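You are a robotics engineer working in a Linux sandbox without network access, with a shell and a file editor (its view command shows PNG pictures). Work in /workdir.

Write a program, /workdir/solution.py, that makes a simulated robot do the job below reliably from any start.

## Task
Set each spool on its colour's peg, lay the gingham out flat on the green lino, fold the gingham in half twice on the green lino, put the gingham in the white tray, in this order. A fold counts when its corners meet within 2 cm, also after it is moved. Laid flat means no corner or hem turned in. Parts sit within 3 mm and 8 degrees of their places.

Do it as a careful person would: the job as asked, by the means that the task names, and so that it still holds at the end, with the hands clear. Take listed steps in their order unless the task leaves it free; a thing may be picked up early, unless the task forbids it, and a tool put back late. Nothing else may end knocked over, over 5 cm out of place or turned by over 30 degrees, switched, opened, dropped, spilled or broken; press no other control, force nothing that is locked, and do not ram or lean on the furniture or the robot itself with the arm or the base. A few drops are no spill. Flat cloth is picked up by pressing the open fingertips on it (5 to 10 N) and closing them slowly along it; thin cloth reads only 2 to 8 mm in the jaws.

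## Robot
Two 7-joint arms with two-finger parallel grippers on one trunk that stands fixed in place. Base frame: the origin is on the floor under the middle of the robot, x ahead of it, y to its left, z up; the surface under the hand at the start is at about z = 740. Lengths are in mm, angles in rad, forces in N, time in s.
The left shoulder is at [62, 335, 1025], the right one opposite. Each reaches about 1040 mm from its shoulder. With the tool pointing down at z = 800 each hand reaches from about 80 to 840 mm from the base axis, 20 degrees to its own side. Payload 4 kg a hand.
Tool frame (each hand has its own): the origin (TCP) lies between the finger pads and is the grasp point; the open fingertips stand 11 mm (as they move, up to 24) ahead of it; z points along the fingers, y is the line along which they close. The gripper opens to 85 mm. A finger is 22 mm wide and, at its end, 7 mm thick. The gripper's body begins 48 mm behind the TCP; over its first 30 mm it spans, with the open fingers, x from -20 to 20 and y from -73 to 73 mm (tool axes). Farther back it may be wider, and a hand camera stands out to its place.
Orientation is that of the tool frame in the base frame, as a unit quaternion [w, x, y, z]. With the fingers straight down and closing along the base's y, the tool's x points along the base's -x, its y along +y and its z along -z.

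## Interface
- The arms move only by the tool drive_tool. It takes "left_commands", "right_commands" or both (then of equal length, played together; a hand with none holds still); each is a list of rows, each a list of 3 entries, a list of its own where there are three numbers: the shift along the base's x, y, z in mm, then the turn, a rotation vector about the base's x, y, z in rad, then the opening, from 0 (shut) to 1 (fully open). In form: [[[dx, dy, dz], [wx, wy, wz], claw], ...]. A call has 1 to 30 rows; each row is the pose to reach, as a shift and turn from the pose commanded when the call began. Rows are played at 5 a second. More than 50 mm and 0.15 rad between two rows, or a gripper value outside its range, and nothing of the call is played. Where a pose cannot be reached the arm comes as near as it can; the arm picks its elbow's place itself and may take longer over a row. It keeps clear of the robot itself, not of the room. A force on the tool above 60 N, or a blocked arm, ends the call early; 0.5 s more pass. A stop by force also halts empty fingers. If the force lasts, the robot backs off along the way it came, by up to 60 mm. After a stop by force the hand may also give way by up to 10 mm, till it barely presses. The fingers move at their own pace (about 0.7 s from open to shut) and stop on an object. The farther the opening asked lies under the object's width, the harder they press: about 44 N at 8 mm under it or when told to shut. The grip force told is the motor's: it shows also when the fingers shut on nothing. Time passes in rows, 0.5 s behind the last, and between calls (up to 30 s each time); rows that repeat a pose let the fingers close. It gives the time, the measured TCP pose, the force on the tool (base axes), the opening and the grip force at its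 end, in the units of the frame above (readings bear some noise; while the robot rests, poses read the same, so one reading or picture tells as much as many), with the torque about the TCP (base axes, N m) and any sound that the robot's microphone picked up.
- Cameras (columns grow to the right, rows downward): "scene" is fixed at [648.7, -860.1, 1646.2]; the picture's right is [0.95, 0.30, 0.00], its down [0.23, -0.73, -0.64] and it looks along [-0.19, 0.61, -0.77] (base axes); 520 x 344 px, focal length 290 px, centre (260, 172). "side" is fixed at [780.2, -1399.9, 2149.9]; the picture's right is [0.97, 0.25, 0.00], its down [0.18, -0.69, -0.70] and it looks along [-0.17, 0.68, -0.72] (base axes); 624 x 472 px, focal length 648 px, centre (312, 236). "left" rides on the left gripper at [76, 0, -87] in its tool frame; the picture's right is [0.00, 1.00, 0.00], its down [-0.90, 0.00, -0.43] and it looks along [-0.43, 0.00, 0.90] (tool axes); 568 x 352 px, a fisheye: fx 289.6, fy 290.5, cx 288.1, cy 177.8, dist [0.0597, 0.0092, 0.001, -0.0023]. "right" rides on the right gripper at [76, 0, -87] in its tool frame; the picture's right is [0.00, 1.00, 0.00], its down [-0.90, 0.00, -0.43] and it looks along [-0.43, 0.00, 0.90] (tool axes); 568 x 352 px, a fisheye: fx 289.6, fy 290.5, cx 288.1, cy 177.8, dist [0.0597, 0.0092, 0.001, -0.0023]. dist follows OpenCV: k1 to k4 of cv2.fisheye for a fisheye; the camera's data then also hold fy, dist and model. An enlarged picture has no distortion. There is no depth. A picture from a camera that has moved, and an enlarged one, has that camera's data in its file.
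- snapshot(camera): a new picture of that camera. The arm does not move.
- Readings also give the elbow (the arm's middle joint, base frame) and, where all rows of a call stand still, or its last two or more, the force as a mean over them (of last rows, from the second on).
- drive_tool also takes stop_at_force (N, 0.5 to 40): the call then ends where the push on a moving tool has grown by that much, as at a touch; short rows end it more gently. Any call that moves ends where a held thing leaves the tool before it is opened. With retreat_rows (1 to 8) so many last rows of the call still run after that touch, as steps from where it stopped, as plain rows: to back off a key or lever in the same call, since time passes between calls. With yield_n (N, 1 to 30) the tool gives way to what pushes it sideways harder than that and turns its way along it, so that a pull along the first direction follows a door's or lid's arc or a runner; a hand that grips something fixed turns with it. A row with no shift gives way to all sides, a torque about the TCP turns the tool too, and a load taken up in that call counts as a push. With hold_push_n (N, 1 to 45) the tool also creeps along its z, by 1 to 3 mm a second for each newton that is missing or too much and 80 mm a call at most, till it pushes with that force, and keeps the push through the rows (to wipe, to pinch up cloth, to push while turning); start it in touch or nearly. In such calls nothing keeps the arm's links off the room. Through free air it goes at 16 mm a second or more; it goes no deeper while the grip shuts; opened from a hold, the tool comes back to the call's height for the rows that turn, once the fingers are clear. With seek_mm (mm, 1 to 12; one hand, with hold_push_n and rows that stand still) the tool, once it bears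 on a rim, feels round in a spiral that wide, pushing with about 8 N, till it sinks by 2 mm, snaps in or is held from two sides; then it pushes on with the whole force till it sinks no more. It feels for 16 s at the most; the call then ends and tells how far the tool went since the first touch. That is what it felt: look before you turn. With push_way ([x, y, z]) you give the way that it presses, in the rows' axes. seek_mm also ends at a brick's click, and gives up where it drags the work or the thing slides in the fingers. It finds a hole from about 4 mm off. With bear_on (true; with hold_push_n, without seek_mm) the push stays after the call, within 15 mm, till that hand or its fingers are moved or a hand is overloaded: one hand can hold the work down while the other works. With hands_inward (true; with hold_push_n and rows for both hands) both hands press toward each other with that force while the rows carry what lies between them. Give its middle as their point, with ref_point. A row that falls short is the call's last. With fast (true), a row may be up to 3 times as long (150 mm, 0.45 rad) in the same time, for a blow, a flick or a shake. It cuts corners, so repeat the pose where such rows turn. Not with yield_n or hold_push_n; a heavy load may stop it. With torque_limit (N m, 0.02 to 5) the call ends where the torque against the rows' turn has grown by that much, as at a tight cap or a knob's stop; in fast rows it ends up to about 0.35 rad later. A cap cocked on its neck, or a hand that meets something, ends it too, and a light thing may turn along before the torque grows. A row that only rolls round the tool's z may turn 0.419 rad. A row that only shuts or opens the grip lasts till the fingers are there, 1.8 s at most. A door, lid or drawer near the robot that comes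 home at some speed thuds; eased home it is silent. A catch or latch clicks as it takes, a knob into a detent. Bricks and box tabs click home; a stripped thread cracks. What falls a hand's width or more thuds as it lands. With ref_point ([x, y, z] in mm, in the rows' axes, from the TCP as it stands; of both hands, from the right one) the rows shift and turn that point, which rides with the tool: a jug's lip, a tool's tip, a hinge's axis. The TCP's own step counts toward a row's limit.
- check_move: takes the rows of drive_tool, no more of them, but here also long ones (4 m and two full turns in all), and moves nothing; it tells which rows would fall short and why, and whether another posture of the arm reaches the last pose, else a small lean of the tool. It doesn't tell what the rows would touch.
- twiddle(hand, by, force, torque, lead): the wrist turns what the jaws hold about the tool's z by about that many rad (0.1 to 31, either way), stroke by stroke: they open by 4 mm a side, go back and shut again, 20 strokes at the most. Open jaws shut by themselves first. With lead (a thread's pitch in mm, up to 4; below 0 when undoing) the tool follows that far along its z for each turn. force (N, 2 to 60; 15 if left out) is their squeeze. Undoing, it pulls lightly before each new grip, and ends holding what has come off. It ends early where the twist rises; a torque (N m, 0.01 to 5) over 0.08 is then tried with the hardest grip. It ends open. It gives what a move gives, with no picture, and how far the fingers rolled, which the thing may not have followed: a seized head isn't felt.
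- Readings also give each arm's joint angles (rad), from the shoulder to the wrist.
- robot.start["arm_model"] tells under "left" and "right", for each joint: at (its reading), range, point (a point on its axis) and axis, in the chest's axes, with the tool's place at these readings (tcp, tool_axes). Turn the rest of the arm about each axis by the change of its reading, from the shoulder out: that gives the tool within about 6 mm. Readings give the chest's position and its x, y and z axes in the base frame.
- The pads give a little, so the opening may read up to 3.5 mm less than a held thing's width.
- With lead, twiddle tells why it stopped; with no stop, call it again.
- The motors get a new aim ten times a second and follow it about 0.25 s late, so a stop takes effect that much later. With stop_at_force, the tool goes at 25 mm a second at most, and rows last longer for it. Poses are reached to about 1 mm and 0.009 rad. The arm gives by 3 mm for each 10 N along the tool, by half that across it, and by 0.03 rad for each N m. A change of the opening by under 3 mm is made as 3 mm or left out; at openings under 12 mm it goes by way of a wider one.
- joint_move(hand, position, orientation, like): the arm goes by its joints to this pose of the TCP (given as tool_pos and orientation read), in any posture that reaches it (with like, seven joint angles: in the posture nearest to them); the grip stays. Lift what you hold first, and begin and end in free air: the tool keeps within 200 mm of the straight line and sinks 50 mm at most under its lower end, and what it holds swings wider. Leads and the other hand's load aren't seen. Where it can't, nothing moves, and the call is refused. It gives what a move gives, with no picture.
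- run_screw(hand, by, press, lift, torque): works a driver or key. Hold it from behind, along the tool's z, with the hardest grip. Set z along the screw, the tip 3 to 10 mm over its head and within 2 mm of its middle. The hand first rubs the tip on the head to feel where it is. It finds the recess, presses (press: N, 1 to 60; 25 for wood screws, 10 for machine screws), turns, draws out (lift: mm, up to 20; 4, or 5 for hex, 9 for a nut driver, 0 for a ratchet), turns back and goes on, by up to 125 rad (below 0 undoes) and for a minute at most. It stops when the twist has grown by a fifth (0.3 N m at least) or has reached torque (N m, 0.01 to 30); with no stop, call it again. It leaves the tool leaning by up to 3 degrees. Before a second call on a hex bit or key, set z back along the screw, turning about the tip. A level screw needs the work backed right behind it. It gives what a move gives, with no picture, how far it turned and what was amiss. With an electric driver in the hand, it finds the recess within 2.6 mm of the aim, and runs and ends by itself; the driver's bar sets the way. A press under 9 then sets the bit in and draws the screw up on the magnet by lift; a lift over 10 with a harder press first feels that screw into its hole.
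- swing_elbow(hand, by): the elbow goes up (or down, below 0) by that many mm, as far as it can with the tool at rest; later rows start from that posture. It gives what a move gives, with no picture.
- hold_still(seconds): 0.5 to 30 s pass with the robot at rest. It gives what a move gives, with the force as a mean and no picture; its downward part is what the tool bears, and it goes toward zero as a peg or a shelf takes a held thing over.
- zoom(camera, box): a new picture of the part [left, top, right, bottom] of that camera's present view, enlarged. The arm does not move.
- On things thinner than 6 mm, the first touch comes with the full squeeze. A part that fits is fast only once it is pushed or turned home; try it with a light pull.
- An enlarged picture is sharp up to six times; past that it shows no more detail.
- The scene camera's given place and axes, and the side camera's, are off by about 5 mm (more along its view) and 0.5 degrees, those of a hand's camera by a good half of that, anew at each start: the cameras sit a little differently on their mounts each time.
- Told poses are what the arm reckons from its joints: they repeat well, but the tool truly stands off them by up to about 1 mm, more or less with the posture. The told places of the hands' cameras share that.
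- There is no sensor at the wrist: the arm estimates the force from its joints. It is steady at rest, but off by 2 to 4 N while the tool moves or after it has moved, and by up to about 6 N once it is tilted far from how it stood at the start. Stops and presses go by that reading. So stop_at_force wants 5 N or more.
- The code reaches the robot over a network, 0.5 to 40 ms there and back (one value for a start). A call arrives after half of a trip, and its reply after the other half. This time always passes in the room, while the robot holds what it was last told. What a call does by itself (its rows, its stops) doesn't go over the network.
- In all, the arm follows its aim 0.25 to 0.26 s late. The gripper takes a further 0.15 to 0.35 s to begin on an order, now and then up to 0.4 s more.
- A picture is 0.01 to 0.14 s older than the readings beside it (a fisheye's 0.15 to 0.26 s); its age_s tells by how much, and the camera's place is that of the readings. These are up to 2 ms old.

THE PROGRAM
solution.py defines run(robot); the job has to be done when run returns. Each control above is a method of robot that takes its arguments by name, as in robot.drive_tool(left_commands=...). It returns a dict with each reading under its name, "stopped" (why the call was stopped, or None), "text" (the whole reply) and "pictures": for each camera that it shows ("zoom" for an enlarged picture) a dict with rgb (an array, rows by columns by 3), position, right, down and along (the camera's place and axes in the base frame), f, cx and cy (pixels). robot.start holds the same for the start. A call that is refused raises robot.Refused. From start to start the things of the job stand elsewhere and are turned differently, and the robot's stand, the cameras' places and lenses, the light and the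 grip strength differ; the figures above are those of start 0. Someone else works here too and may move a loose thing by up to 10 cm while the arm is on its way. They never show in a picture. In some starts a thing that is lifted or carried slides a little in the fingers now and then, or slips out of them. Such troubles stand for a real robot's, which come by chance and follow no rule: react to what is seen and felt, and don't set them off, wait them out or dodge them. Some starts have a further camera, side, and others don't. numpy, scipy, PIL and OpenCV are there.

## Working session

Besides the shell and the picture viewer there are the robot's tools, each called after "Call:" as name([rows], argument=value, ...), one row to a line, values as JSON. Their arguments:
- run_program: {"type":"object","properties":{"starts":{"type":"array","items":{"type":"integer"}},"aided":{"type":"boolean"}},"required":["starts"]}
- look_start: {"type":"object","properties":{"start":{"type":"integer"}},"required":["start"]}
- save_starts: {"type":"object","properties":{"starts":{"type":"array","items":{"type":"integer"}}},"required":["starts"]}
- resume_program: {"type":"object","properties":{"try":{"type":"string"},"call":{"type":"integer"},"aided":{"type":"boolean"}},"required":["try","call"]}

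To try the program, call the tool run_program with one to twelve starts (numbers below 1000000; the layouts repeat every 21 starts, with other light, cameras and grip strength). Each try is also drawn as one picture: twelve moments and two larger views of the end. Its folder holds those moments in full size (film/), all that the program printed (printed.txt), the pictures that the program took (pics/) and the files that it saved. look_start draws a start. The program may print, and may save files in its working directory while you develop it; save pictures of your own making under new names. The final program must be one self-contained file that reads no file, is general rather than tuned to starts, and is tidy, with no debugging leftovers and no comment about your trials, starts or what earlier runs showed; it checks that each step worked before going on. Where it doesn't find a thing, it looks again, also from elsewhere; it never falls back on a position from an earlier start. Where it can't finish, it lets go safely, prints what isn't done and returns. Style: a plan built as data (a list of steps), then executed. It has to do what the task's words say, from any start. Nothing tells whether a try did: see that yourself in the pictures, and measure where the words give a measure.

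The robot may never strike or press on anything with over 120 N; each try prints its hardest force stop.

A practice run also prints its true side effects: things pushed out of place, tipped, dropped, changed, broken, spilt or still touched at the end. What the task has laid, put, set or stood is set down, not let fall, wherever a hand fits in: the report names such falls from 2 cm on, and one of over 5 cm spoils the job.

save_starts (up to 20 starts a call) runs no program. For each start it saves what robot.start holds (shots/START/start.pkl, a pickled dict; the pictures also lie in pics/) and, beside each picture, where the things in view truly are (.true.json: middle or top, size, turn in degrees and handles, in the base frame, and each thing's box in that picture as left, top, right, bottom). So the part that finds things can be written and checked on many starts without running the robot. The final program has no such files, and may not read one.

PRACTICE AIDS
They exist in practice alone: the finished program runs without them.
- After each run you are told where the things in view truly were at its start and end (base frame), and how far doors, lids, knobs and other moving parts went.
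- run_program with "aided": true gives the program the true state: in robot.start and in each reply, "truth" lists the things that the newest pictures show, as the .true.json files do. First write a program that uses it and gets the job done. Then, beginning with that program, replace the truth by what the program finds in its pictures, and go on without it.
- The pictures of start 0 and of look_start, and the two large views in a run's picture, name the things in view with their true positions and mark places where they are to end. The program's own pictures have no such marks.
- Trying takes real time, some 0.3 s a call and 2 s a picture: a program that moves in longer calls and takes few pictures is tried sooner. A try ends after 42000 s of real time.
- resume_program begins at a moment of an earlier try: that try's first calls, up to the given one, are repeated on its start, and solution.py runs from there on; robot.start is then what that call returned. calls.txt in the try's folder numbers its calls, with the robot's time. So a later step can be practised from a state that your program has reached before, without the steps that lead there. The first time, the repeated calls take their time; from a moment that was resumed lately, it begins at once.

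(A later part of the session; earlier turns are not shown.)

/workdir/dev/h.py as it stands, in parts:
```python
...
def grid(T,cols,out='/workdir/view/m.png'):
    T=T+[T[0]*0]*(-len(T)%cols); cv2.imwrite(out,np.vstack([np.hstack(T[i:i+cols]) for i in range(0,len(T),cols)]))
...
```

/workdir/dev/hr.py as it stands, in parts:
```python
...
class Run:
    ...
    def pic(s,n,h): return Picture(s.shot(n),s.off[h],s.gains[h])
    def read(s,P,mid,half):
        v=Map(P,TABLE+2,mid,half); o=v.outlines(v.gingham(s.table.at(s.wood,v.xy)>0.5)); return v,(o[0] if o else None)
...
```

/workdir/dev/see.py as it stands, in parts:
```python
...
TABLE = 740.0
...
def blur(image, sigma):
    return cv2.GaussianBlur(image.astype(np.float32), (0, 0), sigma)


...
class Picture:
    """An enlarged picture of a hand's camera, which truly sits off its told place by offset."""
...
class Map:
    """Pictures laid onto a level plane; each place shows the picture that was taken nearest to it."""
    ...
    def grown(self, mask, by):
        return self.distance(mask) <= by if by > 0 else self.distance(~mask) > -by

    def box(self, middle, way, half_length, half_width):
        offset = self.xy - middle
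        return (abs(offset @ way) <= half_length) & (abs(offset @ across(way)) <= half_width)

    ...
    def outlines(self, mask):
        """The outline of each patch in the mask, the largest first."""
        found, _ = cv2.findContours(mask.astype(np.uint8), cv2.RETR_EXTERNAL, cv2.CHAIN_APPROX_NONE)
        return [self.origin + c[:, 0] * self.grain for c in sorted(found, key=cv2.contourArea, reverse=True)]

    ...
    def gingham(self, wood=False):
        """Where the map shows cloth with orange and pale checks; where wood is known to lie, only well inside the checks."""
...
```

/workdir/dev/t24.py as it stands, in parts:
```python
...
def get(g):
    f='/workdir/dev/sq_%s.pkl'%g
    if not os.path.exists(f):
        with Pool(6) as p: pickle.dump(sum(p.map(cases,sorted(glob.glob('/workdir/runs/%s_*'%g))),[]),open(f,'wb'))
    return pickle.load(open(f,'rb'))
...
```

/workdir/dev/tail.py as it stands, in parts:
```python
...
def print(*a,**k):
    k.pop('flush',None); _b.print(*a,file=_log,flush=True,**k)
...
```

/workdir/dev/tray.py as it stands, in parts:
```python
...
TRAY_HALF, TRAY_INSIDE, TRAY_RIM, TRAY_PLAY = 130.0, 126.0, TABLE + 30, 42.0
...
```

```bash
cd /workdir && cat dev/spools.py dev/plan.py dev/t29.py
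```

```text
# ---------------------------------------------------------------- the spools

TURNING_LEAN = 0.52


class Grasp:
    """A pose that takes a spool, the spool's middle then, and what can be done with that hold."""

    def __init__(self, hand, middle, yaw, lean, ahead, width, use, liking=0.0, axis_turn=0.0):
        self.lean, self.width, self.use, self.liking, self.axis_turn = lean, width, use, liking, axis_turn
        pose = Pose(middle, easy_yaw(hand, middle, yaw, 2 * np.pi), lean * toward(yaw), width)
        self.pose = pose.shifted(-pose.axes @ ahead)
        self.in_hand = np.array(ahead, float)

    def holding(self, middle, yaw, lean=None):
        """The pose that brings the held spool's middle there."""
        pose = Pose(middle, yaw, (self.lean if lean is None else lean) * toward(yaw), 0)
        return pose.shifted(-pose.axes @ self.in_hand)


class Spools:
    """Sets the spools on their pegs with the hand that is nearer to the stand."""

    def __init__(self, bench):
        self.bench, self.arms, self.done = bench, bench.arms, set()
        self.hand, self.row, self.board = "left", None, None
        self.strays, self.doubted, self.tried = [], set(), []

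    def look_for_pegs(self, xy):
        """The row of pegs; one that is partly hidden counts as long as the rest is seen to stand where it stood."""
        self.from_above = self.bench.look(self.hand, xy, 380, np.pi / 2, WIDE)
        holes = find_holes(Map([self.from_above], STAND_TOP + SPOOL_LENGTH, xy, 260))
        view = Map([self.from_above], STAND_TOP, xy, 300, 1.5)
        row, marks = find_pegs(view, holes), holes + [p for _, p in find_discs(view)]
        if not row and sum(is_near(p, marks, 5) for _, p in self.row or []) >= 2:
            return [(None if is_near(p, holes, 5) else name, p) for name, p in self.row]
        return row

    def find_stand(self):
        """Finds the pegs and notes which of them bear a spool."""
        bench = self.bench
        rough = self.row or find_pegs(Map(bench.overview, STAND_TOP, (540, -85), np.array([400, 640]), 2.0))
        places = [(x, y) for y in (300, 100, -100) for x in (440, 640)]
        for xy in ([rough[2][1]] if rough else []) + places:
            row = self.look_for_pegs(xy)
            if row and norm(row[2][1] - xy) > 40:
                row = self.look_for_pegs(row[2][1])
            names = [name for name, _ in self.row or row or []]
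            if not row or set(names) != set(COLOURS):
                continue
            self.row = [(name, p) for name, (_, p) in zip(names, row)]
            self.done = {name for name, (bare, _) in zip(names, row) if not bare}
            self.pegs, self.stand, self.way = dict(self.row), row[2][1], unit(row[-1][1] - row[0][1])
            if self.board is None:
                view, beside = bench.table, np.array(list(self.pegs.values()))
                side = min((1, -1), key=lambda s: view.at(view.lino, beside + s * 75 * across(self.way)).mean())
                self.board = self.stand + side * 40 * across(self.way)
            return
        raise Trouble("the pegs are not in sight")

    def inspect(self):
        """Looks at the stand from three sides, for spools on wrong pegs and for those that lie on it or lean on things."""
        self.find_stand()
        front, hand = unit(self.board - self.stand), self.hand
        sides = [self.bench.look(hand, self.stand, 330, np.pi / 2, WIDE, side * self.way - 0.4 * front) for side in (-0.3, 0.3)]
        wrong = {name for name in self.done - self.doubted
                 if all(thread_colour(picture, at(self.pegs[name], STAND_TOP), 0.42) != name for picture in sides)}
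        self.done, self.doubted = self.done - wrong, self.doubted | wrong
        tops, seated = Map([self.from_above], STAND_TOP + SPOOL_LENGTH, self.stand, 200), [self.pegs[name] for name in self.done]
        self.strays = [Spool(hole, None, STAND_TOP + SPOOL_LENGTH / 2) for hole in find_holes(tops)
                       if tops.at(tops.box(self.stand, self.way, 150, 30), hole) > 0.5 and not is_near(hole, seated, 10)]
        places = self.stand + lattice(np.arange(-240, 241, 4), np.arange(-100, 161, 4)) @ [self.way, front]
        for name in sorted(set(COLOURS) - self.done):
            spool = find_anyhow([self.from_above] + sides, name, self.pegs[name], places[self.bench.on_lino(places, -10)])
            note_fit(name, spool, wrong)  # dev
            if spool and spool.z > (BOARD_TOP if norm(self.off_board(spool.xy)) < 25 else TABLE) + SPOOL_RADIUS + 4:
                self.strays.append(spool)

    def off_board(self, xy):
        """The shortest way from the board to this place."""
        axes = np.array([self.way, across(self.way)])
        local = axes @ (xy - self.board)
        return (local - np.clip(local, [-155, -80], [155, 80])) @ axes

    def spools_in(self, picture, xy, half):
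        tops, sides = (Map([picture], TABLE + z, xy, half) for z in (48, 19))
        lying = find_lying(sides)
        standing = [Spool(p) for p in find_holes(tops)
                    if all(norm(picture.onto(at(p, tops.z), sides.z) - s.xy) > 25 for s in lying)]
        barred = sides.box(self.stand, self.way, 152, 38) | sides.grown(sides.gingham(), -18)
        return [s for s in standing + lying if sides.at(barred, s.xy) < 0.5 and self.bench.on_lino(s.xy, 20)]

    def search(self):
        """Yields the loose spools, near the board first and then all over the lino."""
        front, seen = unit(self.board - self.stand), []
        places = [self.board + x * self.way + 45 * front for x in (-110, 110)]
        wider = [p for p in self.board + lattice(np.arange(-300, 601, 200), np.arange(-650, 201, 200))
                 if self.bench.on_lino(p, 40) and norm(p - SHOULDER[self.hand][:2]) < 780]
        for xy in places + sorted(wider, key=lambda p: norm(p - self.board)):
            found = self.spools_in(self.bench.look(self.hand, xy, 380), xy, 220)
            for spool in sorted(found, key=lambda s: (s.axis is not None, norm(s.xy - xy))):
                if not is_near(spool.xy, seen, 22):
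                    seen.append(spool.xy)
                    yield spool

    def look_closely(self, spool):
        """The spool that is now nearest to this one's place, seen from straight above, and the room around it."""
        for _ in range(3):
            xy = spool.xy
            picture = self.bench.look(self.hand, xy, 270)
            found = self.spools_in(picture, xy, 130)
            if spool.z is None:
                if not found:
                    break
                spool = min(found, key=lambda s: norm(s.xy - xy))
            if norm(spool.xy - xy) < 25:
                view = Map([picture] + self.bench.overview, TABLE + 15, xy, 200)
                return spool, view, self.obstacles(view, spool, [s for s in found + self.strays if norm(s.xy - spool.xy) > 22])
        raise Trouble("a spool is no longer where it was seen")

    def obstacles(self, view, spool, others):
        """For each height, how far each place is from the things round this spool that are so high."""
        board, cloth = view.box(self.board, self.way, 155, 80), view.gingham()
        things = view.grown(view.grown(~view.lino & ~view.grown(board, 8) & ~view.grown(cloth, 5), -2), 2)
        things = (things | view.grown(cloth, -20)) & ~spool.footprint(view, 8) & self.bench.on_lino(view.xy, -12)
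        pegs = [view.spot(xy, SPOOL_RADIUS if name in self.done else 4) for name, xy in self.row]
        levels = {BOARD_TOP + 1: board, STAND_TOP + 1: view.box(self.stand, self.way, 148, 28),
                  BOARD_TOP + SPOOL_LENGTH + 2: np.any([s.footprint(view) for s in others] + [things], 0),
                  STAND_TOP + SPOOL_LENGTH + 2: np.any([s.footprint(view) for s in others if s.z] + pegs, 0)}
        return {height: view.distance(mask) for height, mask in levels.items()}

    def grasps(self, spool):
        """The ways to take this spool."""
        off = self.off_board(spool.xy)
        floor = BOARD_TOP if norm(off) < 7 else TABLE
        if spool.axis is None:
            may_lean = 7 <= norm(off) < 40 and spool.z is None
            middle = at(spool.xy - may_lean * 5 * unit(off), spool.z or floor + SPOOL_LENGTH / 2)
            for yaw, lean in lattice(np.arange(24) * np.pi / 12, (0.25, 0.42)):
                ahead = np.array([6 * np.sin(lean), 0, 8 + 6 * np.cos(lean)])
                liking = -8 * lean - may_lean * 12 * abs(unit(off) @ across(toward(yaw)))
                purpose = "move" if may_lean or spool.z else "peg"
                yield Grasp(self.hand, middle, yaw, lean, ahead, 44 + 4 * may_lean, purpose, liking)
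            return
        middle = at(spool.xy, spool.z or floor + SPOOL_RADIUS)
        holds = lattice((0, -8, 8, -14, 14), (13, 18), (42, 36)) if spool.z else [(0, 13, 42)]
        for yaw in heading(spool.axis) + np.array([0, np.pi]):
            if spool.z is None:
                yield Grasp(self.hand, middle, yaw, TURNING_LEAN, (0, 0, 15.5), 42, "stand", 6)
            for lean in (0, 0.25, -0.25):
                liking = (-10 if spool.z else -2) - 4 * abs(lean)
                yield Grasp(self.hand, middle, yaw + np.pi / 2, lean, (0, 0, 24), 54, "lay", liking)
                for aside, ahead, width in holds:
                    liking = -4 * abs(lean) - 0.4 * (abs(aside) + ahead - 13 + 42 - width)
                    yield Grasp(self.hand, middle, yaw, lean, (aside, 0, ahead), width, "lay", liking, np.pi / 2)

    def choose(self, spool, view, levels):
        """The best grasp and the room it has."""
        options = []
        for grasp in self.grasps(spool):
            twist = abs(grasp.pose.yaw - mid_yaw(self.hand, spool.xy))
            if twist < 2.5 and in_reach(self.hand, grasp.pose):
                room = clearance(view, levels, grasp.pose)
                options.append((2 * min(room, 7) + 0.05 * min(room, 30) + grasp.liking - 0.5 * twist, room, grasp))
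        if not options:
            raise Trouble("a spool is out of reach")
        return max(options, key=lambda option: option[0])[:0:-1]

    def take(self, grasp):
        bench, hand = self.bench, self.hand
        back = -grasp.pose.axes[:, 2] if grasp.use == "stand" else UP
        bench.travel(hand, grasp.pose.shifted(42 * back))
        if not self.arms.go(hand, grasp.pose, stop_at_force=9) and norm(self.arms.pose(hand).p - grasp.pose.p) > 4:
            raise Trouble("the fingers met something")
        self.arms.grip({hand: 0})
        if not grasp.width - 23 < self.arms.opening(hand) < grasp.width - 5:
            self.arms.grip({hand: grasp.width})
            raise Trouble("the fingers missed the spool")

    def carry(self, goal):
        self.bench.travel(self.hand, goal, STAND_TOP + SPOOL_LENGTH + 48)
        if self.arms.opening(self.hand) < 20:
            raise Trouble("the spool slipped out")

    def let_go(self, grasp):
        self.arms.grip({self.hand: grasp.width + 4})
        self.bench.go(self.hand, self.arms.pose(self.hand).shifted(50 * UP), step=25)

    def find_room(self, spool):
        """A place on the lino that is free just now and where the hand can lie low."""
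        bench = self.bench

        def best(view):
            reach = np.linalg.norm(view.xy - SHOULDER[self.hand][:2], axis=-1)
            allowed = (reach > 520) & (reach < 640) & (view.xy[..., 0] > 400)
            return bench.free_place(view, spool.xy, allowed, spool.footprint(view, 20))

        place = best(bench.table)
        return best(Map([bench.look(self.hand, place, 380, box=WIDE)] + bench.overview, TABLE, place, 220, 2.0))

    def set_down(self, grasp, place):
        """Sets the held spool down, upright if the hold allows it."""
        bench, hand = self.bench, self.hand
        floor = BOARD_TOP if norm(self.off_board(place)) < 7 else TABLE
        middle = at(place, floor + (SPOOL_RADIUS if grasp.use == "lay" else SPOOL_LENGTH / 2))
        yaw = mid_yaw(hand, place)
        if grasp.use == "stand":
            yaw += 0.85 * side_of(hand)
            pose = grasp.holding(middle, yaw, TURNING_LEAN - np.pi / 2)
            self.carry(grasp.holding(middle + 90 * UP, yaw, 0))
            bench.go(hand, pose.shifted(70 * UP), pose.shifted(40 * UP), pose.shifted(16 * UP))
        else:
            pose = grasp.holding(middle, grasp.pose.yaw if grasp.use == "peg" else yaw + grasp.axis_turn)
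            self.carry(pose.shifted(18 * UP))
        self.arms.go(hand, pose.shifted(-10 * UP), stop_at_force=6)
        self.let_go(grasp)
        if grasp.use == "stand":
            bench.lift_clear(hand)
            bench.untwist()

    def look_at_held(self, grasp):
        """A picture of the held spool, and where its foot is; notes how far it has slid in the fingers."""
        picture, now = self.bench.picture(self.hand, FINGERTIPS), self.arms.pose(self.hand)
        if self.arms.opening(self.hand) < 20:
            raise Trouble("the spool slipped out")
        top = now.p + now.axes @ grasp.in_hand + UP * SPOOL_LENGTH / 2
        sag = find_sag(picture, top)
        print(stamp(), "sag", sag) if sag > 3 else 0  # dev
        grasp.in_hand = grasp.in_hand - sag * UP @ now.axes
        return picture, top - UP * (SPOOL_LENGTH + sag)

    def set_on_peg(self, grasp):
        """Names the held spool's colour and sets it on that peg; False if it is still in the hand."""
        bench, hand = self.bench, self.hand
        now = self.arms.pose(hand)
        bench.go(hand, within_reach(hand, now.but(p=at(now.p, CLEAR_Z))))
        colour = thread_colour(*self.look_at_held(grasp))
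        if colour in self.done:
            return False
        yaw = easy_yaw(hand, self.pegs[colour], heading(self.way))
        self.carry(within_reach(hand, grasp.holding(at(self.pegs[colour], PEG_TOP + 52), yaw)))
        peg = find_disc(self.look_at_held(grasp)[0], self.pegs[colour])
        if peg is None:
            return False
        seated = grasp.holding(at(peg, STAND_TOP + SPOOL_LENGTH / 2), yaw)
        bench.go(hand, seated.shifted(UP * (PEG_TOP - STAND_TOP + 12)), step=20)
        self.arms.go(hand, seated.shifted(-10 * UP), stop_at_force=7)
        if self.arms.pose(hand).p[2] > seated.p[2] + 16:
            self.arms.go(hand, *[self.arms.pose(hand)] * 3, hold_push_n=8, seek_mm=5, push_way=[0, 0, -1])
        print(stamp(), "seated", colour, self.arms.pose(hand).p - seated.p)  # dev
        if self.arms.pose(hand).p[2] > seated.p[2] + 19:
            return False
        self.let_go(grasp)
        self.done.add(colour)
        return True

    def handle(self, spool, fussy):
        """Works on this spool till it is on its peg; False if it has too little room as yet."""
        place = None
        for _ in range(6):
            spool, view, levels = self.look_closely(spool)
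            grasp, room = self.choose(spool, view, levels)
            note(self, spool, grasp, room)  # dev
            if room < 2 and fussy and place is None:
                return False
            if grasp.use != "peg" and place is None:
                place = self.find_room(spool)
                continue
            self.take(grasp)
            self.strays = [stray for stray in self.strays if norm(stray.xy - spool.xy) > 20]
            if grasp.use != "peg":
                self.set_down(grasp, place)
                spool = Spool(place)
            elif self.set_on_peg(grasp):
                return True
            else:
                self.set_down(grasp, spool.xy)
                break
        raise Trouble("a spool would not go on its peg")

    def set_next(self):
        """Sets one more spool on its peg; those that have little room, or gave trouble before, come last."""
        def tries(spool):
            return sum(norm(spool.xy - old.xy) < 15 and (spool.z is None) == (old.z is None) for old in self.tried)

        put_off = []
        for spool in itertools.chain(self.strays, itertools.islice(self.search(), len(COLOURS) - len(self.done))):
            if not tries(spool):
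                self.tried.append(spool)
                if self.handle(spool, spool.z is None):
                    return
                self.tried.pop()
            put_off.append(spool)
        if not put_off:
            raise Trouble("no loose spool is in sight")
        self.tried.append(min(put_off, key=tries))
        self.handle(self.tried[-1], False)

    def recover(self):
        """Sets down what the hand may still hold and lifts it clear."""
        hand = self.hand
        if self.arms.asked[hand] == 0 and self.arms.opening(hand) > 20:
            self.arms.go(hand, self.arms.pose(hand).shifted(-150 * UP), stop_at_force=6)
            self.arms.grip({hand: self.arms.opening(hand) + 16})
        self.bench.go_home()

    def set_all(self):
        self.bench.park(other(self.hand))
        if self.row:
            self.inspect()
        else:
            self.find_stand()
        for _ in range(len(COLOURS) + 7):
            if len(self.done) == len(COLOURS):
                return
            try:
                self.set_next()
                if len(self.done) < len(COLOURS):
                    continue
            except Trouble as trouble:
                print(f"spools: {trouble}; looking again")
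                self.recover()
            self.inspect()
        if len(self.done) < len(COLOURS):
            raise Trouble("not on their pegs: " + ", ".join(c for c in COLOURS if c not in self.done))


# ---------------------------------------------------------------- the plan

Step = collections.namedtuple("Step", "name act let_go steps_back tries")


def make_plan(bench):
    spools, tray = Spools(bench), Tray(bench)
    cloth = Cloth(bench, spools, tray)
    folder = Folder(cloth, tray)
    return [
        Step("look the table over", bench.get_ready, bench.go_home, 0, 3),
        Step("set each spool on its peg", spools.set_all, spools.recover, 0, 4),
        Step("make room on the lino", cloth.make_room, cloth.let_go, 0, 3),
        Step("lay the gingham out flat", cloth.lay_flat, cloth.let_go, 0, 8),
        Step("fold the gingham in half", folder.fold_once, cloth.let_go, 1, 6),
        Step("make sure of the first fold", folder.check_strip, cloth.let_go, 2, 6),
        Step("fold it in half again", folder.fold_twice, cloth.let_go, 1, 8),
        Step("make sure of the second fold", folder.check_square, cloth.let_go, 4, 6),
        Step("put the gingham in the tray", folder.put_away, cloth.let_go, 1, 8),
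        Step("make sure that it lies folded in the tray", folder.check_tray, cloth.let_go, 6, 6),
        Step("make sure that the spools are still on their pegs", spools.set_all, spools.recover, 0, 3),
        Step("take the hands clear", bench.go_home, bench.go_home, 0, 2),
    ]


def run(robot):
    bench = Bench(robot)
    plan, done, failures = make_plan(bench), 0, collections.Counter()
    plan = dev_plan(robot, plan)  # dev
    while done < len(plan):
        step = plan[done]
        try:
            print(stamp(), "==", step.name)  # dev
            step.act()
            done += 1
        except Exception as trouble:
            print(_tb.format_exc()[-500:]) if not isinstance(trouble, Trouble) else 0  # dev
            print(f"could not {step.name}: {trouble}")
            with contextlib.suppress(Trouble, robot.Refused):
                step.let_go()
            failures[step.name] += 1
            done -= step.steps_back
            if failures[step.name] >= step.tries or bench.is_late():
                print("not done:", "; ".join(left.name for left in plan[done:]))
                return
    print("the job is done")
exec(open('/workdir/dev/h.py').read())
run='249_start287'; Z=zooms(run); J={n:json.load(open(f[:-3]+'json')) for n,f in Z.items()}; K=sorted(Z)
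shot=lambda n:dict(J[n],rgb=cv2.imread(Z[n])[:,:,::-1]); g=white_balance(shot(K[0])['rgb']); off=camera_offset(Picture(shot(K[4]),np.zeros(3),g))
I=[]; xy=np.array([621.,247])
for n in K:
    if 1700<n<1790:
        p=Picture(shot(n),off,g); v=Map([p],TABLE+19,xy,90,0.5)
        if v.at(v.seen,xy)>0.5:
            s=Map([p],TABLE+19,xy,200); print(n,p.eye.round(),[q.xy.round() for q in find_lying(s)],s.at(s.grown(s.gingham(),-18),xy))
            I.append(pic(v,400,str(n),s.outlines(s.grown(s.grown(s.colour('black'),-3),3))[:4]))
grid(I[:8],4)
```

```bash
cd /workdir && cat dev/bench.py; cat dev/t33.py; cat dev/ed.py; ls tries 2>/dev/null | tail -3; ls
```

```text
# ---------------------------------------------------------------- the hands at the table

TIME_ALLOWED = 1800.0
LOOK_LEAN = 0.245
CLEAR_Z = TABLE + 125
HOME_POSTURE = [-0.3, 0.25, -0.25, 1.55, 0.05, 1.38, 0.0]


class Trouble(Exception):
    """A move or a grip did not go as it should."""


def hand_shape(pose):
    """Balls (x, y, z, radius) that fill the hand."""
    half, tip = pose.width / 2, tip_ahead(pose.width)
    finger = [(x, half + 4.5, tip - back, 4.5) for x in (-7, 0, 7) for back in (4.5, 12)]
    finger += [(x, half + 8, tip - back, 8) for x in (-4, 4) for back in (22, 34)]
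    finger += [(0, half + 16, -28, 16), (0, 25 + half / 2, -55, 22)]
    body = [(0, 0, -70, 25), (0, 0, -105, 45), (0, 0, -150, 48), (0, 0, -200, 48), (0, 0, -260, 50),
            (76, 0, -98, 28), (50, 0, -125, 28), (-45, 0, -135, 26)]
    balls = np.concatenate([finger, np.array(finger) * [1, -1, 1, 1], body])
    return np.column_stack([pose.p + balls[:, :3] @ pose.axes.T, balls[:, 3]])


def clearance(view, levels, pose):
    """The hand's least distance from the things in levels, which maps a height to the distance from those that high."""
    balls, least = hand_shape(pose), 1e3
    for height, distance in levels.items():
        over = np.maximum(balls[:, 2] - height, 0)
        low = over < balls[:, 3]
        if low.any():
            least = min(least, (view.at(distance, balls[low, :2]) - np.sqrt(balls[low, 3] ** 2 - over[low] ** 2)).min())
    return least


def eye_pose(hand, xy, height, yaw=None, slant=np.zeros(2)):
    """The pose in which the hand's camera looks down on this place from that height over the table."""
    yaw = mid_yaw(hand, xy) if yaw is None else easy_yaw(hand, xy, yaw)
    pose = Pose((0, 0, 0), yaw, slant - LOOK_LEAN * toward(yaw))
    pose = pose.but(p=at(xy - height * slant, TABLE + height) - pose.axes @ CAMERA_AT)
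    wrist = to_wrist(hand, pose)
    return pose.shifted(unit(wrist) * (np.clip(norm(wrist), 285, 690) - norm(wrist)))


def parked(hand):
    place = np.array([400.0, side_of(hand) * 480, TABLE + 330])
    return Pose(place, mid_yaw(hand, place))


class Bench:
    """The robot's hands and cameras, and what they have seen of the table."""

    def __init__(self, robot):
        self.robot, self.arms = robot, Arms(robot)
        self.offsets, self.gains = {hand: np.zeros(3) for hand in HANDS}, {}
        self.overview, self.table = [], None

    def is_late(self):
        return self.arms.last["clock"] - self.robot.start["clock"] > TIME_ALLOWED

    def move(self, paths, **options):
        if not self.arms.move(paths, **options):
            raise Trouble(self.arms.last["stopped"] or "a pose is out of reach")

    def go(self, hand, *poses, **options):
        self.move({hand: poses}, **options)

    def travel(self, hand, goal, height=CLEAR_Z):
        """Goes to the goal by a way that stays over what is on the table."""
        now = self.arms.pose(hand)
        rise, fall = (pose.but(p=at(pose.p, max(pose.p[2], height))) for pose in (now, goal))
        steps = [rise] if now.p[2] < height - 5 else []
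        steps += [within_reach(hand, rise.blend(fall, t)) for t in (0.25, 0.5, 0.75)] + [fall]
        if goal.p[2] < height:
            steps += [fall.blend(goal, t) for t in (0.4, 0.7, 0.88, 1)]
        self.go(hand, *steps)

    def travel_both(self, goals):
        """Takes the hands to their goals together, over what is on the table."""
        paths = {}
        for hand, goal in goals.items():
            rise, fall = (pose.but(p=at(pose.p, max(pose.p[2], CLEAR_Z))) for pose in (self.arms.pose(hand), goal))
            paths[hand] = [within_reach(hand, rise.blend(fall, t)) for t in (0, 0.25, 0.5, 0.75)]
            paths[hand] += [fall, fall.blend(goal, 0.5), fall.blend(goal, 0.85), goal]
        self.move(paths)

    def picture(self, hand, box=ABOVE_FINGERS):
        self.arms.rest()
        shot = self.robot.zoom(camera=hand, box=list(box))["pictures"]["zoom"]
        if hand not in self.gains:
            self.gains[hand] = white_balance(shot["rgb"])
        return Picture(shot, self.offsets[hand], self.gains[hand], self.arms.asked[hand] == 0)

    def look(self, hand, xy, height, yaw=None, box=ABOVE_FINGERS, slant=np.zeros(2)):
        self.travel(hand, eye_pose(hand, xy, height, yaw, slant))
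        return self.picture(hand, box)

    def park(self, hand):
        """Takes the hand out of the other one's way."""
        if norm(self.arms.pose(hand).p - parked(hand).p) > 20:
            self.travel(hand, parked(hand))

    def lift_clear(self, hand):
        """Raises the hand well over everything on the table, its fingers pointing down."""
        now = self.arms.pose(hand)
        if now.p[2] < TABLE + 240:
            first = now.but(p=now.p + 45 * UP, lean=now.lean * min(1, 0.8 / max(norm(now.lean), 0.1)))
            first = first.shifted([max(285 - norm(to_wrist(hand, first)), 0), 0, 0])
            middle = mid_yaw(hand, now.p)
            high = Pose(at(first.p, TABLE + 260), np.clip(now.yaw, middle - 2, middle + 2), width=now.width)
            self.arms.go(hand, first, reachable(hand, within_reach(hand, high)))

    def swing_to(self, hand, pose, posture=HOME_POSTURE):
        """Goes by the joints to this pose high over the table, in about that posture."""
        self.lift_clear(hand)
        x, y, z, w = Rotation.from_matrix(pose.axes).as_quat()
        for _ in range(2):
            with contextlib.suppress(self.robot.Refused):
                self.arms.last = self.robot.joint_move(hand=hand, position=pose.p.tolist(), orientation=[w, x, y, z],
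                                                       like=posture)
                return
            print(stamp(), "REFUSED", hand, pose.p)  # dev
            self.arms.go(hand, pose)

    def go_home(self):
        for hand in HANDS:
            self.lift_clear(hand)
        for hand in sorted(HANDS, key=lambda h: self.arms.pose(h).p[0]):
            self.swing_to(hand, parked(hand))

    def untwist(self):
        """Goes home if an arm has worked itself into a twisted posture."""
        for hand in HANDS:
            _, shoulder, upper_arm, _, forearm, wrist, _ = self.arms.last[hand + "_joint angles"]
            if max(abs(upper_arm), abs(forearm)) > 1.2 or wrist < 0 or shoulder < -0.45:
                print(stamp(), "untwist", hand, self.arms.last[hand + "_joint angles"])  # dev
                return self.go_home()

    def look_with_both(self, places, height):
        """A wide picture from each hand, the cameras on the inner side."""
        self.travel_both({hand: eye_pose(hand, xy, height, np.pi / 2 + np.pi * (hand == "right"))
                          for hand, xy in zip(HANDS, places)})
        return [self.picture(hand, WIDE) for hand in HANDS]

    def survey(self):
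        """Looks the whole table over and finds the lino."""
        self.map_table(self.look_with_both(((530, 330), (530, -230)), 500) +
                       self.look_with_both(((530, 50), (530, -510)), 500))

    def get_ready(self):
        self.go_home()
        self.survey()
        self.calibrate()

    def calibrate(self):
        """Measures where the hands' cameras sit, against bare lino."""
        for hand in HANDS:
            self.park(other(hand))
            reach = np.linalg.norm(self.table.xy - SHOULDER[hand][:2], axis=-1)
            aim = self.free_place(self.table, (480, 0), (reach < 570) & (self.table.xy[..., 0] > 380)) + [60, 0]
            self.travel(hand, Pose(at(aim, TABLE + 130), easy_yaw(hand, aim, np.pi, 2 * np.pi)))
            self.offsets[hand] = camera_offset(self.picture(hand, FINGERTIPS))
        for hand, picture in zip(itertools.cycle(HANDS), self.overview):
            picture.eye = picture.eye + self.offsets[hand] @ picture.axes
        self.map_table(self.overview)
        self.park("right")

    def map_table(self, pictures):
        self.overview, self.table = pictures, Map(pictures, TABLE, (540, -85), np.array([400, 640]), 2.0)
        view = self.table
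        patches = [patch for patch in view.outlines(view.grown(view.grown(view.lino, -8), 8)) if area(patch) > 60 ** 2]
        if not patches or area(patches[0]) < 300 ** 2:
            raise Trouble("the green lino is not in sight")
        self.lino = view.filled(cv2.boxPoints(cv2.minAreaRect(np.vstack(patches).astype(np.float32))))

    def on_lino(self, xy, margin=0.0):
        return self.table.at(self.table.grown(self.lino, margin), xy) > 0.5

    def free_place(self, view, near, allowed, ignored=False):
        """A place on the lino with plenty of room round it, drawn toward near."""
        bare = view.grown(view.grown(view.lino | ignored, 3), -3) & self.on_lino(view.xy)
        merit = np.minimum(view.distance(~bare), 130) - 0.15 * np.linalg.norm(view.xy - near, axis=-1)
        return view.xy[np.unravel_index(np.where(allowed, merit, -1e4).argmax(), merit.shape)]


def within_reach(hand, pose):
    """The pose, raised if that takes the wrist far enough from the shoulder."""
    wrist = to_wrist(hand, pose)
    return pose.shifted(UP * max(np.sqrt(max(275 ** 2 - wrist[:2] @ wrist[:2], 0)) - wrist[2], 0) * (norm(wrist) < 275))
exec(open('/workdir/dev/hr.py').read())
from multiprocessing import Pool
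import pickle
def one(r):
    out=[]
    try: R=Run(os.path.basename(r))
    except IndexError: return []
    z=lambda n:R.J[n]['position'][2]
    for n in sorted(R.Z):
        if n>R.inspects[0] and n-3 in R.J and all(1000<z(k)<1100 for k in (n,n-3)):
            k=max(k for k in R.inspects if k<n); S=Sheet(R.inspect(k)[1]); a=np.mean([R.J[q]['position'][:2] for q in (n,n-3)],0)
            i=np.argmin(np.linalg.norm(S.corners-a,axis=1)); c,ah,_,be=np.roll(S.corners,-i,0); ways=[unit(ah-c),unit(be-c)]; d=unit(sum(ways))
            h='left' if c[1]>S.middle[1] else 'right'; V=[R.read([R.pic(q,h)],c+70*d,115) for q in (n-3,n)]
            if all(o is not None for v,o in V): out.append((f'{r[-3:]}:{n}',[(v,o,Ear(o,c,ways),(np.array(R.J[q]['position'][:2])-c)@d/(z(q)-740)) for (v,o),q in zip(V,(n-3,n))]))
    return out
f='/workdir/dev/ears.pkl'
if not os.path.exists(f):
    with Pool(6) as p: D=sum(p.map(one,sorted(glob.glob('/workdir/runs/24[569]_*')),1),[])
    pickle.dump(D,open(f,'wb'))
I=[]
for tag,P in pickle.load(open(f,'rb')):
    s=tag
    for v,o,e,sl in P:
        inside=v.grown(v.filled(o),-2.5); red=v.rgb[...,0]; near=inside&v.spot(e.xy,22)
        dark=np.percentile(red[near],2)/np.median(red[inside&v.spot(e.xy,60)]) if near.sum()>9 else 9
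        s+=' | sl %.2f cut %.0f dark %.2f'%(sl,e.cut,dark)
        c=np.round(P[0][2].xy-v.origin).astype(int); im=cv2.getRectSubPix(v.rgb.clip(0,255).astype(np.uint8),(84,84),(float(c[0]),float(c[1])))[::-1,:,::-1]
        im=cv2.resize(im,(150,150)); cv2.putText(im,tag,(2,12),0,0.45,(0,0,255),1); I.append(im)
    print(s,'ratio %.2f'%(P[1][2].cut/P[0][2].cut))
grid(I,12)
def sub(f,a,b):
    f='/workdir/dev/'+f+'.py'; s=open(f).read(); assert s.count(a)==1,(f,s.count(a),a); open(f,'w').write(s.replace(a,b))
def between(f,a,b,new):
    f='/workdir/dev/'+f+'.py'; s=open(f).read(); i=s.index(a); j=s.index(b,i) if b else len(s); open(f,'w').write(s[:i]+new+s[j:])
__pycache__
dev
pics
runs
shots
solution.py
start0
summ.py
summ2.py
view
```

```bash
cd /workdir && cat dev/t24.py dev/hr.py dev/h.py && cat > dev/t34.py <<'E'
__name__='x'
exec(open('/workdir/dev/t24.py').read())
for g in sys.argv[1].split(','):
  for c in get(g):
    tag,sh,m,w,half,wood=c; p=Picture(*sh)
    view=Map([p],TABLE+6,p.eye[:2],230)
    in_tray=view.box(m,w,TRAY_INSIDE,TRAY_INSIDE)
    cloth=view.gingham((wood>0.5)&~in_tray)
    if (cloth&in_tray).sum()<0.5*cloth.sum(): continue
    o=view.rgb[...,0]-view.rgb[...,2]; core=view.grown(cloth,-20)
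    floor=view.box(m,w,TRAY_INSIDE+8,TRAY_INSIDE+8)&view.seen&~view.grown(cloth,2)
    rim=cloth&~view.grown(cloth,-4)
    print(tag,'p99*.38 %.0f'%(0.38*np.percentile(o*cloth,99)),'cloth p10/35/50/65/90',np.percentile(o[core],[10,35,50,65,90]).round(),'floor p50/p90/p99',np.percentile(o[floor],[50,90,99]).round() if floor.any() else 0,'sat %.2f'%(view.rgb[core][:,0]>248).mean())
E
time python3 dev/t34.py 245,246,249
```

```text
# offline check_square on tidy runs
exec(open('/workdir/dev/hr.py').read())
from multiprocessing import Pool
from types import SimpleNamespace as NS
import pickle
def top(*a): pass
def cases(r):
    out=[]
    try: R=Run(os.path.basename(r))
    except IndexError: return []
    for n in R.Z:
        J=R.J[n]
        if n>200 and abs(J['position'][2]-1140)<6 and J['position'][1]<200 and n-3 in R.J and abs(R.J[n-3]['position'][2]-1170)<6:
            p,q=R.pic(n,'right'),R.pic(n-3,'right'); m,w=fit_tray(Map([q],TRAY_RIM,q.eye[:2],290),q.eye[:2])
            for k in R.inspects[::-1]:
                if k>n: continue
                P=[R.pic(k-2,'left'),R.pic(k,'right')]; mid=np.mean([a.eye[:2] for a in P],0); S=Sheet(R.read(align(P,mid),mid,330)[1])
                if S.is_open(): break
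            half=np.array([S.extent(way).mean()/2 for way in np.eye(2)])
            v=Map([p],TABLE+6,p.eye[:2],230)
            out.append((f'{r[-3:]}:{n}',(R.shot(n),R.off['right'],R.gains['right']),m,w,half,R.table.at(R.wood,v.xy)))
    return out
def get(g):
    f='/workdir/dev/sq_%s.pkl'%g
    if not os.path.exists(f):
        with Pool(6) as p: pickle.dump(sum(p.map(cases,sorted(glob.glob('/workdir/runs/%s_*'%g))),[]),open(f,'wb'))
    return pickle.load(open(f,'rb'))
def check(c):
    tag,sh,m,w,half,wood=c; p=Picture(*sh); T=Tray.__new__(Tray); T.middle,T.way=m,w
    F=Folder(NS(bench=NS(look=lambda *a,**k:p,table=NS(at=lambda *a:wood)),arms=None,wood=None),T); F.near=p.eye[:2]
    o=F.find_square(); S=Sheet(o); fa=toward(-np.pi/2)
    ex=np.array([S.extent(way) for way in (across(fa),fa)])-half[:,None]
    view=F.cloth.view; S.sl=[]
    K=S.corner(across(fa)-fa)
    for a in (S.corner(-across(fa)-fa),S.corner(across(fa)+fa)):
        al=unit(K-a); inw=across(al)*np.sign(across(al)@(S.middle-a))
        for dep in (45,):
            w=[stripes(view,a+t*al+dep*inw,inw,al,4+CHECK) for t in np.linspace(8,norm(K-a)-40,10)]
            S.sl.append(np.unwrap(np.angle(w))*CHECK/2/np.pi)
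    S.half=half
    return tag,p,o,S,ex,T
if __name__=='__main__':
    I=[]
    for g in sys.argv[1].split(','):
      for c in get(g):
        tag,p,o,S,ex,T=check(c); b=T.beyond(S.corners).max()
        if b>60 and len(sys.argv)<4: continue
        bad=abs(ex).max()>16 or ex.mean(1).max()>12 or S.flaw>12 or 6<b<60
        print(tag,'u',ex[0].round(),'v',ex[1].round(),'flaw %.1f beyond %.0f'%(S.flaw,b),'slant',*['%.0f'%(q[-1]-q[0]) for q in S.sl],'half',S.half.round(),'BAD'*int(bad))
        if bad or tag in sys.argv[2]: I.append(pic(Map([p],TABLE+6,p.eye[:2],170,0.5),330,tag,[o,S.corners]))
    grid(I,5)
# faithful offline views of a tidy run
exec(open('/workdir/dev/h.py').read())
class Run:
    def __init__(s,run):
        s.run=run=os.path.basename(glob.glob('/workdir/runs/'+run)[0]); s.Z=Z=zooms(run)
        s.J={n:json.load(open(f[:-3]+'json')) for n,f in Z.items()}; K=sorted(Z)
        s.t={int(l.split()[0]):l.split()[1].split('.')[0] for l in open(f'/workdir/runs/{run}/calls.txt')}
        s.gains=dict(zip(HANDS,(white_balance(s.shot(k)['rgb']) for k in K[:2]))); s.off={h:np.zeros(3) for h in HANDS}
        s.off=dict(zip(HANDS,[camera_offset(s.pic(k,h)) for k,h in zip(K[4:6],HANDS)]))
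        s.boths=[n for n in K if s.both(n)]; s.surveys=[n for n in s.boths if s.J[n]['position'][1]<-500]
        s.inspects=[n for n in s.boths if n not in s.surveys and n+5 not in s.surveys]
        n=[n for n in s.surveys if n<s.inspects[0]][-1]
        s.table=v=Map([s.pic(k,h) for k,h in zip((n-7,n-5,n-2,n),HANDS*2)],TABLE,(540,-85),np.array([400,640]),2.0)
        s.wood=v.grown(v.grown(~v.lino & ~v.grown(v.gingham(),20),-3),4)
    def both(s,n): return n in s.J and n-2 in s.J and norm(np.subtract(s.J[n]['position'],s.J[n-2]['position']))>100 and s.J[n]['position'][2]>1100
    def shot(s,n): return dict(s.J[n],rgb=cv2.imread(s.Z[n])[:,:,::-1])
    def pic(s,n,h): return Picture(s.shot(n),s.off[h],s.gains[h])
    def read(s,P,mid,half):
        v=Map(P,TABLE+2,mid,half); o=v.outlines(v.gingham(s.table.at(s.wood,v.xy)>0.5)); return v,(o[0] if o else None)
    def inspect(s,n):
        P=[s.pic(n-2,'left'),s.pic(n,'right')]; return s.read(P,np.mean([p.eye[:2] for p in P],0),330)
import sys,json,glob,cv2,os,re,numpy as np
FIT=[]; src=''.join(open(f'/workdir/dev/{n}.py').read() for n in 'motion see seecloth bench spools tray cloth fold'.split()); exec(src)
np.set_printoptions(precision=2,suppress=True,linewidth=170)
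def load(f):
    d=json.load(open(f[:-3]+'json')); d['rgb']=cv2.imread(f)[:,:,::-1]; return Picture(d,(0,0,0),gains(f,d))
def gains(f,d): return white_balance(d['rgb'])
def zooms(run):
    C=[int(l.split()[0]) for l in open(f'/workdir/runs/{run}/calls.txt') if l.rstrip().endswith('zoom')]
    F=sorted(glob.glob(f'/workdir/runs/{run}/pics/*zoom.png'),key=lambda f:int(os.path.basename(f)[:-9]))
    return dict(zip(C[-len(F):],F))
def aim(p): return p.onto(p.eye+100*(p.axes[2]+p.axes[1]*(284-p.centre[1])/p.f),TABLE)
def maps(run,kind='v'):
    Z=zooms(run)
    for f in sorted(glob.glob(f'/workdir/runs/{run}/{kind}[0-9]*.jpg')):
        n=int(os.path.basename(f)[1:-4]); size=cv2.imread(f).shape[0]
        if n not in Z or size>700: continue
        P=[load(Z[k]) for k in ((n-2,n) if size==660 else (n,)) if k in Z]
        yield n,P,np.mean([aim(p) for p in P],0),size/2
def grid(T,cols,out='/workdir/view/m.png'):
    T=T+[T[0]*0]*(-len(T)%cols); cv2.imwrite(out,np.vstack([np.hstack(T[i:i+cols]) for i in range(0,len(T),cols)]))
def pic(view,size,tag='',outlines=()):
    im=np.ascontiguousarray(view.rgb[:,:,::-1].clip(0,255).astype(np.uint8))
    for o in outlines: cv2.polylines(im,[np.round((o-view.origin)/view.grain).astype(np.int32)],True,(255,0,0),2)
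    return cv2.putText(cv2.resize(im[::-1],(size,size),interpolation=cv2.INTER_AREA),tag,(2,14),0,0.5,(0,0,255),2)
232:372 p99*.38 64 cloth p10/35/50/65/90 [ 27.  67.  78.  89. 160.] floor p50/p90/p99 [22. 33. 38.] sat 0.81
236:707 p99*.38 59 cloth p10/35/50/65/90 [ 56.  81.  89.  98. 146.] floor p50/p90/p99 [32. 45. 52.] sat 0.10
236:1006 p99*.38 66 cloth p10/35/50/65/90 [ 45.  84.  93. 102. 164.] floor p50/p90/p99 [34. 47. 57.] sat 0.71
239:345 p99*.38 65 cloth p10/35/50/65/90 [ 44.  82.  91. 102. 163.] floor p50/p90/p99 [30. 47. 55.] sat 0.77
242:450 p99*.38 63 cloth p10/35/50/65/90 [ 36.  72.  83.  91. 155.] floor p50/p90/p99 [28. 38. 47.] sat 0.74
243:392 p99*.38 54 cloth p10/35/50/65/90 [ 44.  69.  76.  86. 136.] floor p50/p90/p99 [23. 35. 42.] sat 0.00
244:403 p99*.38 63 cloth p10/35/50/65/90 [ 28.  67.  80.  90. 154.] floor p50/p90/p99 [26. 36. 43.] sat 0.79
245:430 p99*.38 59 cloth p10/35/50/65/90 [ 40.  70.  81.  89. 147.] floor p50/p90/p99 [23. 39. 46.] sat 0.12
245:728 p99*.38 67 cloth p10/35/50/65/90 [ 27.  69.  80.  92. 167.] floor p50/p90/p99 [24. 43. 51.] sat 0.86
246:1156 p99*.38 54 cloth p10/35/50/65/90 [ 24.  56.  64.  75. 134.] floor p50/p90/p99 [23. 40. 46.] sat 0.00
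247:939 p99*.38 56 cloth p10/35/50/65/90 [ 50.  73.  82.  91. 140.] floor p50/p90/p99 [26. 33. 38.] sat 0.03
250:456 p99*.38 54 cloth p10/35/50/65/90 [ 31.  60.  69.  79. 130.] floor p50/p90/p99 [19. 40. 46.] sat 0.00
251:512 p99*.38 60 cloth p10/35/50/65/90 [ 40.  71.  80.  90. 150.] floor p50/p90/p99 [27. 41. 49.] sat 0.01
252:457 p99*.38 62 cloth p10/35/50/65/90 [ 47.  83.  92. 102. 155.] floor p50/p90/p99 [29. 37. 44.] sat 0.63
254:507 p99*.38 66 cloth p10/35/50/65/90 [ 20.  62.  72.  85. 162.] floor p50/p90/p99 [26. 42. 50.] sat 0.96
255:450 p99*.38 65 cloth p10/35/50/65/90 [ 25.  65.  75.  88. 162.] floor p50/p90/p99 [31. 53. 61.] sat 0.91
255:667 p99*.38 58 cloth p10/35/50/65/90 [ 28.  60.  71.  82. 141.] floor p50/p90/p99 [28. 45. 54.] sat 0.00
258:387 p99*.38 54 cloth p10/35/50/65/90 [ 48.  72.  79.  87. 136.] floor p50/p90/p99 [25. 39. 46.] sat 0.00
258:576 p99*.38 60 cloth p10/35/50/65/90 [ 53.  80.  88.  97. 150.] floor p50/p90/p99 [29. 43. 50.] sat 0.18
259:395 p99*.38 63 cloth p10/35/50/65/90 [ 15.  54.  67.  78. 153.] floor p50/p90/p99 [25. 51. 60.] sat 0.85
260:568 p99*.38 58 cloth p10/35/50/65/90 [ 34.  65.  75.  85. 142.] floor p50/p90/p99 [22. 41. 48.] sat 0.00
261:358 p99*.38 61 cloth p10/35/50/65/90 [ 40.  70.  81.  90. 149.] floor p50/p90/p99 [24. 38. 47.] sat 0.41
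261:596 p99*.38 58 cloth p10/35/50/65/90 [ 44.  72.  79.  91. 146.] floor p50/p90/p99 [23. 38. 44.] sat 0.00
262:464 p99*.38 60 cloth p10/35/50/65/90 [ 35.  68.  78.  89. 147.] floor p50/p90/p99 [28. 47. 54.] sat 0.36
264:450 p99*.38 65 cloth p10/35/50/65/90 [ 39.  77.  87.  97. 161.] floor p50/p90/p99 [30. 45. 52.] sat 0.85
266:398 p99*.38 61 cloth p10/35/50/65/90 [ 36.  69.  79.  89. 151.] floor p50/p90/p99 [23. 41. 46.] sat 0.48
270:520 p99*.38 61 cloth p10/35/50/65/90 [ 42.  73.  85.  93. 148.] floor p50/p90/p99 [24. 38. 45.] sat 0.50
284:590 p99*.38 66 cloth p10/35/50/65/90 [ 36.  75.  86.  96. 164.] floor p50/p90/p99 [31. 46. 53.] sat 0.78
286:1015 p99*.38 57 cloth p10/35/50/65/90 [ 45.  73.  80.  89. 144.] floor p50/p90/p99 [26. 38. 44.] sat 0.00
288:435 p99*.38 61 cloth p10/35/50/65/90 [ 45.  76.  85.  96. 151.] floor p50/p90/p99 [28. 44. 51.] sat 0.30
289:427 p99*.38 58 cloth p10/35/50/65/90 [ 56.  78.  87.  94. 142.] floor p50/p90/p99 [30. 36. 43.] sat 0.14
290:521 p99*.38 68 cloth p10/35/50/65/90 [ 35.  74.  84.  95. 171.] floor p50/p90/p99 [34. 57. 66.] sat 0.95
291:531 p99*.38 63 cloth p10/35/50/65/90 [ 44.  76.  84.  95. 158.] floor p50/p90/p99 [30. 43. 49.] sat 0.44
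292:403 p99*.38 66 cloth p10/35/50/65/90 [ 24.  66.  77.  88. 163.] floor p50/p90/p99 [24. 40. 46.] sat 0.85
293:456 p99*.38 24 cloth p10/35/50/65/90 [  0.  26.  37.  50. 149.] floor p50/p90/p99 [  3.  80. 155.] sat 1.00
293:728 p99*.38 59 cloth p10/35/50/65/90 [  0.  28.  38.  53. 145.] floor p50/p90/p99 [ 4. 46. 59.] sat 1.00
294:469 p99*.38 54 cloth p10/35/50/65/90 [ 47.  71.  78.  87. 135.] floor p50/p90/p99 [25. 32. 37.] sat 0.00
295:409 p99*.38 66 cloth p10/35/50/65/90 [ 15.  56.  69.  80. 160.] floor p50/p90/p99 [22. 44. 52.] sat 0.80
real	0m6.158s
user	0m5.866s
sys	0m0.341s
```

```bash
cd /workdir && cat > dev/t35.py <<'E'
__name__='x'
exec(open('/workdir/dev/t24.py').read())
I=[]
for c in get('249'):
    tag,sh,m,w,half,wood=c; p=Picture(*sh)
    if tag[:3]!='293': continue
    v=Map([p],TABLE+6,p.eye[:2],170)
    print(sh[2], v.ground[170,170])
    warm = v.seen & (v.warmth > 0.11) & (v.shade > 0.35)
    rel=v.saturation - blur(v.saturation, 9)
    print('hue of saturated checks',np.percentile(v.hue[warm&(rel>0.12)&(v.saturation>0.3)],[5,25,50,75,95]))
    I.append(pic(v,450,tag,v.outlines(v.gingham())))
    o=(v.rgb[...,0]-v.rgb[...,2]); I.append(cv2.resize(cv2.applyColorMap((o*3).clip(0,255).astype(np.uint8),cv2.COLORMAP_JET)[::-1],(450,450)))
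grid(I,2)
E
python3 dev/t35.py
```

```text
[1.04 1.   1.02] [164.6  193.91 166.52]
hue of saturated checks [28.88 31.66 32.86 34.81 39.19]
[1.04 1.   1.02] [178.75 204.96 171.77]
hue of saturated checks [34.66 36.68 37.77 40.25 44.4 ]
[1.04 1.   1.02] [167.85 196.86 168.05]
hue of saturated checks [29.12 32.73 34.22 36.39 40.46]
[1.04 1.   1.02] [166.83 190.84 161.18]
hue of saturated checks [30.58 32.49 33.68 36.56 40.37]
```

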